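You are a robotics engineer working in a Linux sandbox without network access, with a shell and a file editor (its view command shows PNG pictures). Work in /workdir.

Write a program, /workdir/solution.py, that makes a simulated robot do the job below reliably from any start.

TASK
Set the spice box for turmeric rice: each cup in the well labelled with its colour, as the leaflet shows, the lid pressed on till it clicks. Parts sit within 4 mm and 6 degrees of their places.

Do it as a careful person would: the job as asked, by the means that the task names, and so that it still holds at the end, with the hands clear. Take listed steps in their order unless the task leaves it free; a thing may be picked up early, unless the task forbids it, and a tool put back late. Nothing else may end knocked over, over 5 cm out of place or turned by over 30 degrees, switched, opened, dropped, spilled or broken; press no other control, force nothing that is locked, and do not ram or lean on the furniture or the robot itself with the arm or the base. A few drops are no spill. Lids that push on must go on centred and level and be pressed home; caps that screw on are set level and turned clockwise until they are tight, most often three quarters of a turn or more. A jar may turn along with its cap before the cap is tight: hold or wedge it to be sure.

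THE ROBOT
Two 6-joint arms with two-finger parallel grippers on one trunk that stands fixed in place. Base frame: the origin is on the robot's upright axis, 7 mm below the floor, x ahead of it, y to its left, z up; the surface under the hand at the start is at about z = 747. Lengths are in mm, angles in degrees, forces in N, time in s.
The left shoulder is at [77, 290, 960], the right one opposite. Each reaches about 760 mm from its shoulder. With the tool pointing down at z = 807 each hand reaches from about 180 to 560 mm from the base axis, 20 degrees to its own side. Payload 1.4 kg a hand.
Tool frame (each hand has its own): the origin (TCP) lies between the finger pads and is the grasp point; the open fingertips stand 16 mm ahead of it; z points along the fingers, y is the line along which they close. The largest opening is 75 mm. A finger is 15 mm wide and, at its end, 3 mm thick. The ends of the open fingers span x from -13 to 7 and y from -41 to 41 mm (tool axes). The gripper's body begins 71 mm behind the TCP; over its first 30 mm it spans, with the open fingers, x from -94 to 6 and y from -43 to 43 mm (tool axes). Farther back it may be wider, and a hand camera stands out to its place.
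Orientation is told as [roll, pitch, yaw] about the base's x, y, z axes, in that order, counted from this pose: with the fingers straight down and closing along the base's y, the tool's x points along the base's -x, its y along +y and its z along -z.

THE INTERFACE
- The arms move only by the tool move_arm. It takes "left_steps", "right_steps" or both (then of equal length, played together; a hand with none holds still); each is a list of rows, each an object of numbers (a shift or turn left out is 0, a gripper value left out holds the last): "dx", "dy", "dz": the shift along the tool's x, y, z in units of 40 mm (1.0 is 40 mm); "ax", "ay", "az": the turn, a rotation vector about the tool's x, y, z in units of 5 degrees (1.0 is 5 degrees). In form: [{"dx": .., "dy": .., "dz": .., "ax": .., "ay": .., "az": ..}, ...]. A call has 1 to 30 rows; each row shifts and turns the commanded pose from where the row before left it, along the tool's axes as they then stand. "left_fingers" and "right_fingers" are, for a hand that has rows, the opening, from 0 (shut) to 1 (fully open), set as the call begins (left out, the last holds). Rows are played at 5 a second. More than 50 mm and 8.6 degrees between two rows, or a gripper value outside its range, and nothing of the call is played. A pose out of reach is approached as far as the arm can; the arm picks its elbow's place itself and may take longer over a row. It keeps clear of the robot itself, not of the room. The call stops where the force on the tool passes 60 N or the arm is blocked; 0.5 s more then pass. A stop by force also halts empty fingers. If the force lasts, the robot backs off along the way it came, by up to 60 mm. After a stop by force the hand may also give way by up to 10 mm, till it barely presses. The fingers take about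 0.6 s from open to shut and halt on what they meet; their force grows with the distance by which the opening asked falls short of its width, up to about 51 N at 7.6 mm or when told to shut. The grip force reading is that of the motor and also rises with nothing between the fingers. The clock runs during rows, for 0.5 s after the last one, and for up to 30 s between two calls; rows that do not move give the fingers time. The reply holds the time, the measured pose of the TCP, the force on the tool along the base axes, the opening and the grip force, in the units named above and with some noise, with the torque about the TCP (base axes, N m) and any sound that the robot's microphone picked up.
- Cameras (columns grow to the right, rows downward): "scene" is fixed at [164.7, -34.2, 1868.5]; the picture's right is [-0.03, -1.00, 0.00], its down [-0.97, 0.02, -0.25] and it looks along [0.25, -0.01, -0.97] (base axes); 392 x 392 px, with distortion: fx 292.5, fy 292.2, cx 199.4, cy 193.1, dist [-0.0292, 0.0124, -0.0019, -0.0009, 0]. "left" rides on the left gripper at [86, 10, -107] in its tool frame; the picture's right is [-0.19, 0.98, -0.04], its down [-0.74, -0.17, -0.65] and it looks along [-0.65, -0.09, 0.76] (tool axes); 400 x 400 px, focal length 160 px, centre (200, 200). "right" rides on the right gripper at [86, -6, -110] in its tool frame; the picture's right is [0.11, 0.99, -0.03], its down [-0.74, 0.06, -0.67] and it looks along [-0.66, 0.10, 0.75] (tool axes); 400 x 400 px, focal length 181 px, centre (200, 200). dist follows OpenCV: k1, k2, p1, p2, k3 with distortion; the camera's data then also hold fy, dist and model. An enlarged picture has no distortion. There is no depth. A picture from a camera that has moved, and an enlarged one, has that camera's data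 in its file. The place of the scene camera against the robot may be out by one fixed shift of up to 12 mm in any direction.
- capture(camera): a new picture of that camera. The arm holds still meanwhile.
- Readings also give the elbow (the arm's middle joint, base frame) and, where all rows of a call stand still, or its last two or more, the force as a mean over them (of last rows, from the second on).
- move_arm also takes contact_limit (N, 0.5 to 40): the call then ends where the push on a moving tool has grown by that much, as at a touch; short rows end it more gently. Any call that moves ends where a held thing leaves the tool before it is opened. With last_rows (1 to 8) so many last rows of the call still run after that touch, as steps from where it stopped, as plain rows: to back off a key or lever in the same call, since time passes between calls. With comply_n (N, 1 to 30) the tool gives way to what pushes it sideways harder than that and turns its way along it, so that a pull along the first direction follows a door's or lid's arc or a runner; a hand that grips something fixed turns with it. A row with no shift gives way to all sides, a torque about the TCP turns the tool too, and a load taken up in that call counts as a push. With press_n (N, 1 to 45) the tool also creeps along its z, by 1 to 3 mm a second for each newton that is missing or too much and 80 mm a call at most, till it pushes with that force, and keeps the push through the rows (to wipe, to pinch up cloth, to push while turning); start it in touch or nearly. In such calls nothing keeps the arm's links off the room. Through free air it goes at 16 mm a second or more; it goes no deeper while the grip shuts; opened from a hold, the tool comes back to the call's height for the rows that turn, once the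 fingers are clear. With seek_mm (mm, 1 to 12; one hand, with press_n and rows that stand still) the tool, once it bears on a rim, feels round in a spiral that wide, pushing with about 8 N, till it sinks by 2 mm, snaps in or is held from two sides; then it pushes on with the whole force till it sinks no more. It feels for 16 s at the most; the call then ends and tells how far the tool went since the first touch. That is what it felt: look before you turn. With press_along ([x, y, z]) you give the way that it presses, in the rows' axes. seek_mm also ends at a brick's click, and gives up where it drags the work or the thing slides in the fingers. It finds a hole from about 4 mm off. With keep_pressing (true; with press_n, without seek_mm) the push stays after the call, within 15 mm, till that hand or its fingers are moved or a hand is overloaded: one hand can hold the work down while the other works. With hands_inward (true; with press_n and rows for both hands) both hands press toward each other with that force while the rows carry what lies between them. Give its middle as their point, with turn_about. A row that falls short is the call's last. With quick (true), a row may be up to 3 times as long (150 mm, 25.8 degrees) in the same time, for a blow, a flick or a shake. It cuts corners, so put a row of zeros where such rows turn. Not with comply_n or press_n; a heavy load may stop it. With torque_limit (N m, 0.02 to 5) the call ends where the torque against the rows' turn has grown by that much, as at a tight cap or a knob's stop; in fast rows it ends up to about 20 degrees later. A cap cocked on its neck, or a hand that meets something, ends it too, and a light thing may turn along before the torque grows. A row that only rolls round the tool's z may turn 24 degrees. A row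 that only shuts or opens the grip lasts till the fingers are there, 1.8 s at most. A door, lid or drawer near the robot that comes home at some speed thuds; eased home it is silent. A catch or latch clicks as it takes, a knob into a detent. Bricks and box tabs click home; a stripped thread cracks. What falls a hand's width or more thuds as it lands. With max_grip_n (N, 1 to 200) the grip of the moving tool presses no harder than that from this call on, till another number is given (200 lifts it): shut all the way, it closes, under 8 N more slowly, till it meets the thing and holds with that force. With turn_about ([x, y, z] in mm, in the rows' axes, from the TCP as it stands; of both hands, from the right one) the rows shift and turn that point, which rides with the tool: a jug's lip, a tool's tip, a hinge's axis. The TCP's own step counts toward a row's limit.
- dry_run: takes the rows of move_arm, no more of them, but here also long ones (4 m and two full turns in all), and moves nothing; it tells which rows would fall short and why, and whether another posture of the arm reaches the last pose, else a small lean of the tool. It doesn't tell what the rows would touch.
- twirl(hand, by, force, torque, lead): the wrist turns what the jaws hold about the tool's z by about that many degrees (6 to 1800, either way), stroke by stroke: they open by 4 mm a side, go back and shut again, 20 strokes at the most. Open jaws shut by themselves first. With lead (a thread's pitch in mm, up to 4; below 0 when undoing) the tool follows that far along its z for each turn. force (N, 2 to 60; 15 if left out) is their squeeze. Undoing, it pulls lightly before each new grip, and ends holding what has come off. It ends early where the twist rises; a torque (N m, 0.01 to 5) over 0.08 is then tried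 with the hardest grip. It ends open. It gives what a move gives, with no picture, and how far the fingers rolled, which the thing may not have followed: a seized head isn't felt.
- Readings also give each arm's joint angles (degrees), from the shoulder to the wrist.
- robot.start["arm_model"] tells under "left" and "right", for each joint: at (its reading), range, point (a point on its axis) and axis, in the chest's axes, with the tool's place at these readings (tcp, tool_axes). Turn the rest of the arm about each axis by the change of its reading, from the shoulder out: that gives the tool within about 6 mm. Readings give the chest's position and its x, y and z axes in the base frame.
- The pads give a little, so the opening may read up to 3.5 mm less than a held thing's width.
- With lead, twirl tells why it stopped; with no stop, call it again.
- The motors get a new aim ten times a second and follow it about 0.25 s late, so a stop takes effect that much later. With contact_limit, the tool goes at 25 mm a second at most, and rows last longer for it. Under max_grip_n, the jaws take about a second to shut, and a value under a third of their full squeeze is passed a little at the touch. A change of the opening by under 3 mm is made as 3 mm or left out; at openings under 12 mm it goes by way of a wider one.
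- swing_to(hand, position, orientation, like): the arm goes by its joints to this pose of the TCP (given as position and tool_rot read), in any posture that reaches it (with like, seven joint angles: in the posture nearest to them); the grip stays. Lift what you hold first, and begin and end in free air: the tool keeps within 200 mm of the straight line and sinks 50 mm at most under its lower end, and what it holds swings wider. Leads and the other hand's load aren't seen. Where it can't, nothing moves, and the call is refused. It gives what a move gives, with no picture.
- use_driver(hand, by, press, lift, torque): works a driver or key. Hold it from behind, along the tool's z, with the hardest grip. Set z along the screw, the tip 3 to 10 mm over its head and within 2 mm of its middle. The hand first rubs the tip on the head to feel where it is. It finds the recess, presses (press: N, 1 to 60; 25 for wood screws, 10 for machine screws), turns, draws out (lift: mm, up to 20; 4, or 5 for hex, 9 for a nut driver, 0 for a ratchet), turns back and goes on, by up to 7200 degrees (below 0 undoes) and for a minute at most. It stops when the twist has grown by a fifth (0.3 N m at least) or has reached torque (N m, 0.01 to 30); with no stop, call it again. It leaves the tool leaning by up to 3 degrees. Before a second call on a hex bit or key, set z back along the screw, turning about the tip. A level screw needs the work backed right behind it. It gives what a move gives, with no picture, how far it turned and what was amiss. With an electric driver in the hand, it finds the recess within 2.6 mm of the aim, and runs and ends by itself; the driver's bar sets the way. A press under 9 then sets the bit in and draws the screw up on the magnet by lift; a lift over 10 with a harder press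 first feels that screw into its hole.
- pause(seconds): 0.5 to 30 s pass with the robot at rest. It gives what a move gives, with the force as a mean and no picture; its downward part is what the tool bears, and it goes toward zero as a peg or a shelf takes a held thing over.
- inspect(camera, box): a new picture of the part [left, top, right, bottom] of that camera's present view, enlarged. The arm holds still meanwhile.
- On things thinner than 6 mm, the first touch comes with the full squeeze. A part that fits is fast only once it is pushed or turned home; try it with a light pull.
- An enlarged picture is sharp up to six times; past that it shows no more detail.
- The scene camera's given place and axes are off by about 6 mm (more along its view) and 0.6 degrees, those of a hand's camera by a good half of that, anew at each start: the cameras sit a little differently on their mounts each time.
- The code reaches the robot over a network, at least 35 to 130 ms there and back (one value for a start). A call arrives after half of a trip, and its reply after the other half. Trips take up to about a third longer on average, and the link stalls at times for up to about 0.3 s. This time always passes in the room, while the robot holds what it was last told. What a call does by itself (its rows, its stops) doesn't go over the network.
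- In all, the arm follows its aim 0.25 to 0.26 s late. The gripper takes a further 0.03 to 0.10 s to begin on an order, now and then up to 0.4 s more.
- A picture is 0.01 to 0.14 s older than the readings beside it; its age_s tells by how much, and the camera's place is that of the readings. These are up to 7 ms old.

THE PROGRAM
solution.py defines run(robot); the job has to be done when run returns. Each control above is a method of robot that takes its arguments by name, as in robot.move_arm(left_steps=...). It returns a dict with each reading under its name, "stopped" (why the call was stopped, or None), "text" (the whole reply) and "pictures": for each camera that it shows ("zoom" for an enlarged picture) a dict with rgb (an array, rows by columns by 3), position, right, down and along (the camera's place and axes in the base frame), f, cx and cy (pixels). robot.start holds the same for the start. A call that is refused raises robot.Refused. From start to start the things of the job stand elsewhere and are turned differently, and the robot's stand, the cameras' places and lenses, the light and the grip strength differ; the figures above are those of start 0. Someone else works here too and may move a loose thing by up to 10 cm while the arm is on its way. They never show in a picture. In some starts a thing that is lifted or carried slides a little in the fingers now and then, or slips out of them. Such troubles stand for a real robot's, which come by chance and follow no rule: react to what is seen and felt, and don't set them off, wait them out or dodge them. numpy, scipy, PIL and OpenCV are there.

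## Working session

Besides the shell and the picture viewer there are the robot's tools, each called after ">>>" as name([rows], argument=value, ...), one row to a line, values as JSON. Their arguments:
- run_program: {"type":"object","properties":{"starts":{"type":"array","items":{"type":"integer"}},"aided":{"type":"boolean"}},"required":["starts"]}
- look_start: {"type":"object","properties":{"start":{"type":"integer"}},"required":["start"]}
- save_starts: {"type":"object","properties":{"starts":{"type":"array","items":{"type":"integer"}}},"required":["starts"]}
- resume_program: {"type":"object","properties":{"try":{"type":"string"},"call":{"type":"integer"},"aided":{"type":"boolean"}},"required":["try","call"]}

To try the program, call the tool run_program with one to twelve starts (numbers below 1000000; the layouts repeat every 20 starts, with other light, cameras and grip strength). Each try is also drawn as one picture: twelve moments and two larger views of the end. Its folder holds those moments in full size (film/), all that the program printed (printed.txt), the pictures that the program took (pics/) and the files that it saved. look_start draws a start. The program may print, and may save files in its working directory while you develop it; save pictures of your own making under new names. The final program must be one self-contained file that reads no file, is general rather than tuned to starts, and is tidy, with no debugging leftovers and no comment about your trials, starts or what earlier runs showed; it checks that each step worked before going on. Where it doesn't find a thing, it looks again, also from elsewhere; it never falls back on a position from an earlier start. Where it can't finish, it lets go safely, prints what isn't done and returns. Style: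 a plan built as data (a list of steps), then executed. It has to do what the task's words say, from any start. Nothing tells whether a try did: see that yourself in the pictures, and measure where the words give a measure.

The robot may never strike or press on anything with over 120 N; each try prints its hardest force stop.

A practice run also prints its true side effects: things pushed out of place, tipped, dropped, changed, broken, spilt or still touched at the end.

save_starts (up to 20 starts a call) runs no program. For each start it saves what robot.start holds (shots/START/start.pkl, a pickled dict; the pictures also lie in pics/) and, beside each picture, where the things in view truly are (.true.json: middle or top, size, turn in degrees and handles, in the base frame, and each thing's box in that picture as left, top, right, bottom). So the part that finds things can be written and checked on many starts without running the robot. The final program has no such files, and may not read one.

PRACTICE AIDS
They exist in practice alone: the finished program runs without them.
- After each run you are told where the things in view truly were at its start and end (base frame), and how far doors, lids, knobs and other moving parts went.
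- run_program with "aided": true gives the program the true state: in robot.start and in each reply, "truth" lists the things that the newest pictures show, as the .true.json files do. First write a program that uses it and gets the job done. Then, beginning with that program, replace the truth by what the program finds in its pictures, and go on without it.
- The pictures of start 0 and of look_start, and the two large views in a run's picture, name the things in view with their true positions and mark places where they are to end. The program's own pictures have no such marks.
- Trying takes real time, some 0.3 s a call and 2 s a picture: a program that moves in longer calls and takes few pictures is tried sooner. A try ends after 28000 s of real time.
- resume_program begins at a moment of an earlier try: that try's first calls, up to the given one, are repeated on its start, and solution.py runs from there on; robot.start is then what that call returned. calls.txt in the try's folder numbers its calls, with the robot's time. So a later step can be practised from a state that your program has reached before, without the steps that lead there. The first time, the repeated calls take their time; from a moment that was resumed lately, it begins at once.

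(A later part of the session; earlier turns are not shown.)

```bash
cd /workdir && wc -l src/* && cat src/a_head.py src/b_see.py
```

```text
  117 src/a_head.py
  416 src/b_see.py
  274 src/c_arm.py
  286 src/d_scene.py
  159 src/e_reach.py
  254 src/f_skills.py
   54 src/g_plan.py
 1560 total
"""Set the spice box: seven cups into their labelled wells, then the lid pressed on till it clicks.

The hand cameras do all the finding. Drawings of the parts are fitted to the edges in their
pictures, the box serves as a gauge for the arms' joint offsets, and every grasp and every
insertion is steered by where the parts are seen to be just then. Lengths are in mm.
"""
from collections import namedtuple
from functools import partial

import cv2
import numpy as np
from scipy.optimize import least_squares, linear_sum_assignment
from scipy.spatial.transform import Rotation

# The leaflet's panels 2 to 5.
LEAFLET = (("turmeric",), ("urad dal", "mustard seed"), ("curry leaf", "chilli powder"),
           ("cumin", "peanut"))
SPICES = [spice for panel in LEAFLET for spice in panel]

# Colours against a neutral surface beside them: log(red/green), log(green/blue), log(brightness).
LABEL_COLOURS = {
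    "turmeric": (0.26, 1.05, -0.33), "urad dal": (-0.07, 0.0, 0.58), "mustard seed": (0.0, -0.04, -0.8),
    "curry leaf": (-0.52, 0.56, -0.46), "chilli powder": (1.0, -0.2, -0.77),
    "cumin": (0.16, 0.28, -0.84), "peanut": (0.34, 0.03, -0.33)}
SPICE_COLOURS = {
    "turmeric": (0.3, 1.9, 0.0), "urad dal": (0.0, 0.1, 0.0), "mustard seed": (0.1, 0.0, -1.6),
    "curry leaf": (-0.8, 0.9, -0.9), "chilli powder": (1.5, 0.1, -0.5),
    "cumin": (0.35, 0.6, -0.9), "peanut": (0.65, 0.2, -0.5)}

# The parts' proportions, heights from each part's foot. Their common size is measured.
BOX_R, BOX_INNER_R, BOX_H, DECK_H, FLOOR_H = 103.0, 95.0, 50.0, 25.0, 12.0
WELL_R, WELL_PITCH, LABEL_R, LABEL_BORDER_R = 24.9, 63.6, 20.2, 23.8
CUP_R, CUP_INNER_R, CUP_H = 24.0, 22.9, 35.0
LID_R, LID_INNER_R, LIP_H, LID_H, KNOB_R, KNOB_H = 103.0, 85.0, 5.5, 13.5, 15.0, 43.5
WELLS = np.array([[WELL_PITCH * np.cos(a), WELL_PITCH * np.sin(a), FLOOR_H]
                  for a in np.radians(np.arange(0, 360, 60))] + [[0.0, 0.0, FLOOR_H]])

ROUGH_TABLE_Z = 745.0
UP = np.array([0.0, 0.0, 1.0])


class Trouble(Exception):
    """A step did not work out."""


# ---------------------------------------------------------------- poses (4 x 4 matrices)

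def frame(position=(0, 0, 0), turn=(0, 0, 0)):
    """The pose at a position, turned by a rotation vector in radians."""
    pose = np.eye(4)
    pose[:3, :3] = Rotation.from_rotvec(turn).as_matrix()
    pose[:3, 3] = position
    return pose


def apply(pose, points):
    return np.asarray(points, float) @ pose[:3, :3].T + pose[:3, 3]


def inverse(pose):
    return np.linalg.inv(pose)


def shifted(pose, shift):
    moved = pose.copy()
    moved[..., :3, 3] += shift
    return moved


def at_height(pose, z):
    moved = pose.copy()
    moved[..., 2, 3] = z
    return moved


def turn_between(first, second):
    """The rotation vector, in base axes, that turns the first pose into the second."""
    return Rotation.from_matrix(second[:3, :3] @ first[:3, :3].T).as_rotvec()


def lean_of(pose):
    """Degrees between a pose's z axis and the upright."""
    return np.degrees(np.arccos(np.clip(pose[2, 2], -1, 1)))


def length(vectors):
    return np.linalg.norm(vectors, axis=-1)


def unit(vectors):
    return vectors / np.maximum(length(vectors), 1e-9)[..., None]


def level(heading):
    """The level unit vector with this heading in radians."""
    return np.stack([np.cos(heading), np.sin(heading), np.zeros_like(heading)], axis=-1)


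def wrapped(angle):
    return (angle + np.pi) % (2 * np.pi) - np.pi


def from_axes(position, x, z):
    pose = np.zeros(x.shape[:-1] + (4, 4))
    pose[..., :3, :3] = np.stack([x, np.cross(z, x), z], axis=-1)
    pose[..., :3, 3] = position
    pose[..., 3, 3] = 1
    return pose


def tool_pose(position, heading, tilt):
    """Tool poses with level jaws and the fingers tilted from straight down toward a heading."""
    heading, tilt = np.broadcast_arrays(np.asarray(heading, float), np.asarray(tilt, float))
    ahead, sin, cos = level(heading), np.sin(tilt)[..., None], np.cos(tilt)[..., None]
    return from_axes(position, -cos * ahead - sin * UP, sin * ahead - cos * UP)


# ---------------------------------------------------------------- pictures

class View:
    """One picture of a hand camera, with the pose that the camera had."""

    def __init__(self, picture, camera, tool, opening):
        self.rgb = np.asarray(picture["rgb"], np.float32)
        self.size = self.rgb.shape[0]
        self.focal, self.centre = picture["f"], np.array([picture["cx"], picture["cy"]])
        self.camera, self.eye, self.tool, self.opening = camera, camera[:3, 3], tool, opening
        self.log = np.log(cv2.GaussianBlur(self.rgb, (0, 0), 0.7) + 12)
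        self.open = np.ones(self.rgb.shape[:2], np.float32)
        for corners in gripper_hulls(opening):
            pixels = np.clip(self.project(apply(tool, corners)), -2e4, 2e4).astype(np.int32)
            cv2.fillConvexPoly(self.open, cv2.convexHull(pixels), 0)

    def local(self, points):
        local = (points - self.eye) @ self.camera[:3, :3]
        local[..., 2] = np.maximum(local[..., 2], 1.0)
        return local

    def project(self, points):
        local = self.local(points)
        return self.centre + self.focal * local[..., :2] / local[..., 2:]

    def shows(self, points):
        """Which points lie in the picture and are not behind the hand's own gripper."""
        pixels = self.project(points)
        inside = ((pixels > 3) & (pixels < self.size - 3)).all(axis=-1)
        index = np.clip(pixels, 0, self.size - 1).astype(int)
        in_hand = (np.abs(apply(inverse(self.tool), points)) < (35, self.opening / 2 + 3, 30)).all(axis=-1)
        return inside & (in_hand | (self.open[index[..., 1], index[..., 0]] > 0))

    def colours(self, points, blur=1.0):
        """The colours at those of the points that are in the picture."""
        index = self.project(points)[self.shows(points)].astype(int)
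        return cv2.GaussianBlur(self.rgb, (0, 0), blur)[index[:, 1], index[:, 0]]


def gripper_hulls(opening):
    """Corners, in the tool frame, of convex pieces that cover the fingers and the body."""
    sections = [(19, -5, 5), (-7, -22, 11), (-45, -55, 25), (-75, -94, 34)]
    hulls = [[(x, y, z) for x in (8, -94) for y in (-55, 55) for z in (-60, -150)]]
    for side in (-1, 1):
        for pair in zip(sections, sections[1:]):
            hulls.append([(x, side * (opening / 2 + y), z) for z, back, thickness in pair
                          for x in (8, back) for y in (-1, thickness)])
    return hulls


def sample(image, pixels):
    grid = (pixels - 0.5).astype(np.float32)
    return cv2.remap(image, grid[..., 0], grid[..., 1], cv2.INTER_CUBIC,
                     borderMode=cv2.BORDER_REPLICATE)


def tint(colour, neutral):
    """A colour against a neutral one, in the terms of LABEL_COLOURS and SPICE_COLOURS."""
    red, green, blue = (colour / neutral) + 0.03
    return np.log([red / green, green / blue, (red + green + blue) / 3])


def mismatch(seen, palette):
    """How far a tint is from each spice's colour."""
    return length((seen - np.array([palette[spice] for spice in SPICES])) * (1.0, 0.7, 0.45))


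# ---------------------------------------------------------------- drawings of the parts
# An edge sample is a row: point, tangent, outward direction, the weights of the log colour
# channels that rise outward across it (all zero: any change counts), and curvature.

ANY, TO_PALE, TO_WOOD = np.zeros(3), np.array([0.0, 0.3, 0.7]), np.array([1.5, -1.5, 0.0])
Tube = namedtuple("Tube", "pose inner outer bottom top")


def circle(centre, radius, count, rise=ANY):
    outward = level((np.arange(count) + 0.5) * 2 * np.pi / count)
    return np.hstack([centre + radius * outward, np.cross(UP, outward), outward,
                      np.tile(np.r_[rise, 1 / radius], (count, 1))])


def disc(centre, radius):
    return np.vstack([circle(centre, radius * k / 6, 8 * k)[:, :3] for k in range(1, 7)])


def facing(edges, eye):
    return ((eye - edges[:, :3]) * edges[:, 6:9]).sum(axis=1) > 0


def near_side(edges, eye):
    return edges[facing(edges, eye)]


def far_side(edges, eye):
    return edges[~facing(edges, eye)]


def hidden(points, eye, tubes):
    """Which points have one of the tubes between them and the eye."""
    blocked = np.zeros(len(points), bool)
    for tube in tubes:
        into = inverse(tube.pose)
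        start = apply(into, points)
        ray = apply(into, eye) - start
        rise = np.where(np.abs(ray[:, 2]) < 1e-6, 1e-6, ray[:, 2])
        ends = np.clip([(tube.bottom - start[:, 2]) / rise, (tube.top - start[:, 2]) / rise], 0, 1)
        first, last = ends.min(axis=0), ends.max(axis=0)
        nearest = -(start[:, :2] * ray[:, :2]).sum(axis=1) / (length(ray[:, :2]) ** 2 + 1e-9)
        radii = np.array([length(start[:, :2] + t[:, None] * ray[:, :2])
                          for t in (first, last, np.clip(nearest, first, last))])
        blocked |= (last > first) & (radii[2] < tube.outer) & (radii.max(axis=0) > tube.inner)
    return blocked


def well_wall(well):
    return Tube(frame(well), WELL_R - 0.8, 1e4, 1.0, DECK_H - FLOOR_H)


BOX_WALL = Tube(frame(), BOX_INNER_R - 1.5, BOX_R, 0.0, BOX_H)


def shell_outline(eye):
    """The edges of the box that look the same however it is turned."""
    return np.vstack([far_side(circle((BOX_H - 0.8) * UP, BOX_R, 160, -TO_WOOD), eye),
                      near_side(circle(3.5 * UP, BOX_R, 120, -TO_WOOD), eye),
                      circle(BOX_H * UP, BOX_INNER_R, 160)])


def cup_tube(pose, size=1.0, less=0.0):
    return Tube(pose, -1e3, CUP_R * size - less, 0.0, CUP_H * size - less)


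def lid_tubes(pose, size):
    return [Tube(pose, LID_INNER_R * size - 1, LID_R * size + 1, 0.0, LID_H * size + 1),
            Tube(pose, -1e3, KNOB_R * size + 1, LIP_H * size, KNOB_H * size)]


def inside_outline(eye, feet):
    """The edges in the box: the rims of cups that stand at these feet, and the other wells."""
    parts = [rim_outline(eye, foot, 48) for foot in feet]
    for well in (well for well in WELLS if all(length(well - foot) > WELL_R for foot in feet)):
        label = np.vstack([circle(well, LABEL_R, 32, TO_PALE),
                           circle(well, LABEL_BORDER_R, 32, -TO_PALE)])
        border = np.tile(label[32:, :3], (2, 1))
        parts += [label[~hidden(border, eye, [well_wall(well)])],
                  circle(well + (DECK_H - FLOOR_H) * UP, WELL_R, 48)]
    edges = np.vstack(parts)
    cover = [BOX_WALL] + [cup_tube(frame(foot), less=0.1) for foot in feet]
    return edges[~hidden(edges[:, :3], eye, cover)]


def box_outline(eye, feet):
    return np.vstack([shell_outline(eye), inside_outline(eye, feet)])


def rim_outline(eye, foot=np.zeros(3), count=96):
    top = foot + CUP_H * UP
    return np.vstack([circle(top, CUP_INNER_R, count, TO_PALE),
                      far_side(circle(top, CUP_R, count // 2, -TO_PALE), eye)])


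def cup_outline(eye):
    parts = [rim_outline(eye), near_side(circle(0.5 * UP, CUP_R, 60), eye)]
    spread = np.arccos(CUP_R / max(length(eye[:2]), CUP_R))
    for outward in level(np.arctan2(eye[1], eye[0]) + np.array([-spread, spread])):
        parts.append([np.r_[CUP_R * outward + z * UP, UP, outward, ANY, 0.0]
                      for z in np.linspace(3, CUP_H - 3, 8)])
    return np.vstack(parts)


def lid_outline(eye):
    return np.vstack([far_side(circle((LID_H - 0.8) * UP, LID_R, 160, -TO_WOOD), eye),
                      near_side(circle(LIP_H * UP, LID_R, 160, -TO_WOOD), eye),
                      circle(LID_H * UP, LID_INNER_R, 160, np.array([0.8, 0.0, 0.0]))])


# ---------------------------------------------------------------- fitting a drawing to pictures

Fit = namedtuple("Fit", "pose support count")
Edges = namedtuple("Edges", "points stretches normals rises")


class Drawing:
    """A part's outline at a given size, with the tubes that may hide some of it."""

    def __init__(self, outline, size, cover=()):
        self.outline, self.size, self.cover = outline, size, cover

    def edges(self, pose, view):
        """The edge samples that the view would show with the part at this pose."""
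        rows = self.outline(apply(inverse(pose), view.eye) / self.size)
        points = apply(pose, rows[:, :3] * self.size)
        pixels = view.project(points)
        keep = view.shows(points) & ~hidden(points, view.eye, self.cover)
        rows, points, pixels = rows[keep], points[keep], pixels[keep]
        along, outward = (view.project(points + 0.1 * rows[:, k:k + 3] @ pose[:3, :3].T) - pixels
                          for k in (3, 6))
        normals = unit(along[:, ::-1] * (1, -1))
        normals *= np.where((normals * outward).sum(axis=1) < 0, -1, 1)[:, None]
        runs = (np.maximum(view.local(points)[:, 2:] / view.focal, 0.5) * np.arange(-4, 5))[..., None]
        arcs = runs * rows[:, None, 3:6] - runs ** 2 / 2 * rows[:, None, 12:] * rows[:, None, 6:9]
        return Edges(points, view.project(points[:, None] + arcs @ pose[:3, :3].T), normals, rows[:, 9:12])

    def agreement(self, pose, view, shifts=np.zeros((1, 2)), blur=1.0):
        """How well the picture's edges run along the outline, for each shift of it in the picture."""
        edges = self.edges(pose, view)
        if len(edges.points) < 10:
            return np.zeros(len(shifts))
        image = cv2.GaussianBlur(view.log, (0, 0), blur)
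        pixels, step = edges.stretches[:, 4:5] + shifts, blur * edges.normals[:, None]
        across, along = (sample(image, pixels + way) - sample(image, pixels - way)
                         for way in (step, step[..., ::-1] * (1, -1)))
        right_way = np.where(strength(across, edges.rises) > 0, 1.0, 0.3)
        across, along = length(across) ** 2, length(along) ** 2
        return (right_way * (across - along) / (across + along + 0.04 ** 2)).mean(axis=0)

    def slide(self, pose, view, reach):
        """The pose shifted across the line of sight, by up to reach, to where it fits best."""
        mm_per_pixel = max(view.local(pose[:3, 3])[2], 80) / view.focal
        step = max(1.0, reach / mm_per_pixel / 18)
        ticks = np.arange(-18, 19) * step
        shifts = np.stack(np.meshgrid(ticks, ticks), axis=-1).reshape(-1, 2)
        shifts = shifts[length(shifts) * mm_per_pixel <= reach]
        best = shifts[self.agreement(pose, view, shifts, max(1.0, 0.7 * step)).argmax()]
        return shifted(pose, view.camera[:3, :2] @ best * mm_per_pixel)

    def matches(self, pose, view, slack):
        """Rows of point, pixels per mm across its edge, offset of the edge found, weight, spread."""
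        edges = self.edges(pose, view)
        if not len(edges.points):
            return np.zeros((0, 9))
        local = view.local(edges.points)
        spread = np.clip(slack * view.focal / local[:, 2], 0.9, 14)
        ticks = np.arange(-2.5 * spread.max() - 1, 2.5 * spread.max() + 1.1, 0.5)
        across = edges.normals[:, None] * ticks[:, None]
        profiles = np.array([sample(view.log, edges.stretches[:, k, None] + across) for k in range(9)])
        changes = profiles[:, :, 2:] - profiles[:, :, :-2]
        slope = strength(changes.mean(axis=0), edges.rises)
        before, here, after, ticks = slope[:, :-2], slope[:, 1:-1], slope[:, 2:], ticks[2:-2]
        clarity = here / (0.6 * length(changes.std(axis=0))[:, 1:-1] + 0.003)
        weights = np.clip((clarity - 0.6) / 1.2, 0, 1) * ((here > before) & (here >= after))
        merit = weights * np.clip(here, 0.02, 0.15) ** 0.5 * np.exp(-0.5 * (ticks / spread[:, None]) ** 2)
        best = np.arange(len(merit)), merit.argmax(axis=1)
        bend = np.minimum(before[best] - 2 * here[best] + after[best], -1e-6)
        offset = ticks[best[1]] + np.clip(0.25 * (before[best] - after[best]) / bend, -0.5, 0.5)
        weight = weights[best]
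        sideways = -(edges.normals * local[:, :2]).sum(axis=1, keepdims=True) / local[:, 2:]
        gain = np.hstack([edges.normals, sideways]) * view.focal / local[:, 2:]
        return np.column_stack([edges.points, gain @ view.camera[:3, :3].T, offset, weight, spread])

    def fit(self, guess, view, slack=3.0, trust_mm=15.0, trust_deg=3.0):
        """The pose near the guess that lays the outline on the edges of the picture."""
        pose, found = guess, np.zeros((0, 9))
        prior = np.r_[np.ones(3) / trust_mm, np.ones(3) / np.radians(trust_deg)] ** 2
        for tolerance in np.r_[slack, np.geomspace(slack, 0.35, 8)]:
            found = self.matches(pose, view, tolerance)
            if len(found) < 20:
                return Fit(guess, 0.0, 0)
            gain, (offset, weight, spread) = found[:, 3:6], found[:, 6:].T
            jacobian = np.hstack([gain, np.cross(found[:, :3] - pose[:3, 3], gain)])
            strayed = np.r_[pose[:3, 3] - guess[:3, 3], turn_between(guess, pose)]
            step = np.zeros(6)
            for _ in range(5):
                say = weight ** 2 / (spread ** 2 + 4 * (offset - jacobian @ step) ** 2)
                step = np.linalg.solve((jacobian.T * say) @ jacobian + np.diag(prior),
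                                       jacobian.T @ (say * offset) - prior * strayed)
            pose = frame(pose[:3, 3] + step[:3], step[3:]) @ shifted(pose, -pose[:3, 3])
        on_edge = (np.abs(found[:, 6]) < 0.8 * found[:, 8]) * np.minimum(2 * found[:, 7], 1)
        return Fit(pose, on_edge.mean(), len(found))

    def locate(self, guess, view, reach, trust_deg=3.0):
        """The best fit of a part that may be up to reach away from the guess."""
        slid = self.slide(guess, view, reach)
        ray = slid[:3, 3] - view.eye
        on_its_level = shifted(slid, ray * (guess - slid)[2, 3] / ray[2])
        starts = [guess, slid] + [shifted(on_its_level, k * reach * unit(ray)) for k in (-0.4, 0, 0.4)]
        return best_of(self.fit(start, view, 2.5, 15.0, trust_deg) for start in starts)


def strength(change, rises):
    signed = (change * rises[:, None]).sum(axis=-1)
    return np.where(rises.any(axis=1)[:, None], signed, 0.6 * length(change))


def best_of(fits):
    return max(fits, key=lambda fit: fit.support, default=Fit(None, 0.0, 0))


# ---------------------------------------------------------------- searching a picture

def table_grid(z, cell):
    """Points that cover the working area at one height."""
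    x, y = np.meshgrid(np.arange(200, 860, cell), np.arange(-760, 760, cell), indexing="ij")
    return np.stack([x, y, np.full(x.shape, z)], axis=-1).astype(float)


def hues_from_above(view, grid):
    """Hue at each grid point less the table's, which is the prevailing green, and where it shows."""
    pixels = view.project(grid)
    shown = view.shows(grid)
    log = np.log(np.maximum(sample(cv2.GaussianBlur(view.rgb, (0, 0), 1.2), pixels), 0) + 2)
    hue = log[..., :2] - log[..., 1:]
    if shown.sum() < 100:
        return hue, np.zeros_like(shown)
    greenest = hue[shown][hue[shown][:, 0] <= np.percentile(hue[shown][:, 0], 45)]
    return hue - np.median(greenest, axis=0), shown


def ring_kernel(inner, outer, cell):
    """A kernel that averages over a ring, and each of its cells' angle."""
    ticks = np.arange(-int(outer / cell) - 1, int(outer / cell) + 2) * cell
    x, y = np.meshgrid(ticks, ticks, indexing="ij")
    ring = np.clip(np.minimum(np.hypot(x, y) - inner, outer - np.hypot(x, y)) / cell + 0.5, 0, 1)
    return (ring / ring.sum()).astype(np.float32), np.arctan2(y, x)


def correlate(image, kernel):
    return cv2.filter2D(image.astype(np.float32), -1, kernel.astype(np.float32),
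                        borderType=cv2.BORDER_CONSTANT)


def peaks(score, grid, least, apart, most):
    """The best-scoring grid points, best first."""
    score, found = score.copy(), []
    while len(found) < most and score.max() > least:
        found.append(grid[np.unravel_index(score.argmax(), score.shape)])
        score[length(grid - found[-1]) < apart] = least
    return found


def wooden_rounds(view, z, hollow):
    """Likely middles of the lid (a wooden ring with table inside) or of the box (no table inside)."""
    grid = table_grid(z, 4)
    hue, shown = hues_from_above(view, grid)
    wood = np.clip((hue[..., 0] - 0.45) / 0.2, 0, 1) * shown
    table = (hue[..., 0] < 0.25) * shown

    def share(mask, inner, outer):
        return correlate(mask, ring_kernel(inner, outer, 4)[0])

    score = np.max([share(wood, 85 * k, 103 * k) * share(table if hollow else wood, 25 * k, 78 * k)
                    * (1 - share(wood, 112 * k, 135 * k)) for k in (0.85, 0.95, 1.05, 1.15)], axis=0)
    return peaks(score, grid, 0.12, 110, 2)


def small_rounds(view, z, size):
    """Likely middles of cup rims: places ringed by edges that all face them."""
    cell = 1.25
    grid = table_grid(z, cell)
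    pixels = view.project(grid)
    above = cv2.GaussianBlur(sample(view.log, pixels), (0, 0), 0.6)
    along_x, along_y = np.gradient(above, axis=(0, 1))
    weight = view.shows(grid) / ((along_x ** 2 + along_y ** 2).sum(axis=-1) + 0.004)
    straight = (along_x ** 2 - along_y ** 2).sum(axis=-1) * weight
    slanted = 2 * (along_x * along_y).sum(axis=-1) * weight
    scores = []
    for radius in CUP_INNER_R * size * np.array([0.94, 1.0, 1.06]):
        ring, angle = ring_kernel(radius - 1.6, radius + 1.6, cell)
        scores.append(correlate(straight, ring * np.cos(2 * angle))
                      + correlate(slanted, ring * np.sin(2 * angle)))
    return peaks(np.max(scores, axis=0), grid, 0.33, 1.5 * CUP_R * size, 16)


def bare_table(view, z, cell):
    """Which cells of the table's grid this view shows as bare table."""
    hue, shown = hues_from_above(view, table_grid(z, cell))
    return shown & (length(hue) < 0.15)


def fit_round(drawing, view, top_middle, height):
    """Fit a large round part from no more than a rough idea of where its top is."""
    guesses = [frame(view.eye + (top_middle - view.eye) * farther - height * drawing.size * UP)
               for farther in (0.88, 0.96, 1.04, 1.13)]
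    return best_of(drawing.fit(drawing.slide(guess, view, 45), view, 8, 40, 5) for guess in guesses)


def fit_unknown_box(view, top_middle, size, feet, cover):
    """Fit the box, however it is turned."""
    pose = fit_round(Drawing(shell_outline, size, cover), view, top_middle, BOX_H).pose
    inside, whole = (Drawing(partial(outline, feet=feet), size, cover)
                     for outline in (inside_outline, box_outline))
    angles = np.radians(np.arange(0, 360 if len(feet) else 60, 2))
    turned = [pose @ frame(turn=angle * UP) for angle in angles]
    turned.sort(key=lambda guess: -inside.agreement(guess, view, blur=1.5)[0])
    return best_of(whole.fit(guess, view, 4) for guess in turned[:3])


def label_tints(view, box, size):
    """The tint of each well's label against the labels' white borders."""
    eye = apply(inverse(box), view.eye) / size
    faces, borders = [], []
    for well in WELLS:
        for points, into in ((disc(well, LABEL_R - 2), faces),
                             (circle(well, LABEL_R + 1.8, 48)[:, :3], borders)):
            points = points[~hidden(points, eye, [well_wall(well), BOX_WALL])]
            into.append(view.colours(apply(box, points * size), 0.5))
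    if min(len(face) for face in faces) < 15:
        return None
    white = np.vstack(borders).mean(axis=0)
    return [tint(np.median(face, axis=0), white) for face in faces]


def spice_tint(view, cup, size, cover=()):
    """The tint of what is in a cup against the cup's steel."""
    eye = apply(inverse(cup), view.eye) / size
    filling = disc((CUP_H - 2) * UP, 0.7 * CUP_R)
    wall = apply(cup, size * np.vstack([near_side(circle(z * UP, CUP_R, 48), eye)[:, :3]
                                        for z in CUP_H - np.array([2, 5, 8, 11])]))
    rim = apply(cup, size * circle(CUP_H * UP, CUP_R - 0.5, 24)[:, :3])
    spice = view.colours(apply(cup, size * filling))
    steel = view.colours(np.vstack([wall[~hidden(wall, view.eye, cover)], rim]))
    if len(spice) < 40 or len(steel) < 10:
        return None
    return tint(spice.mean(axis=0), np.maximum(np.median(steel, axis=0), 1))
```

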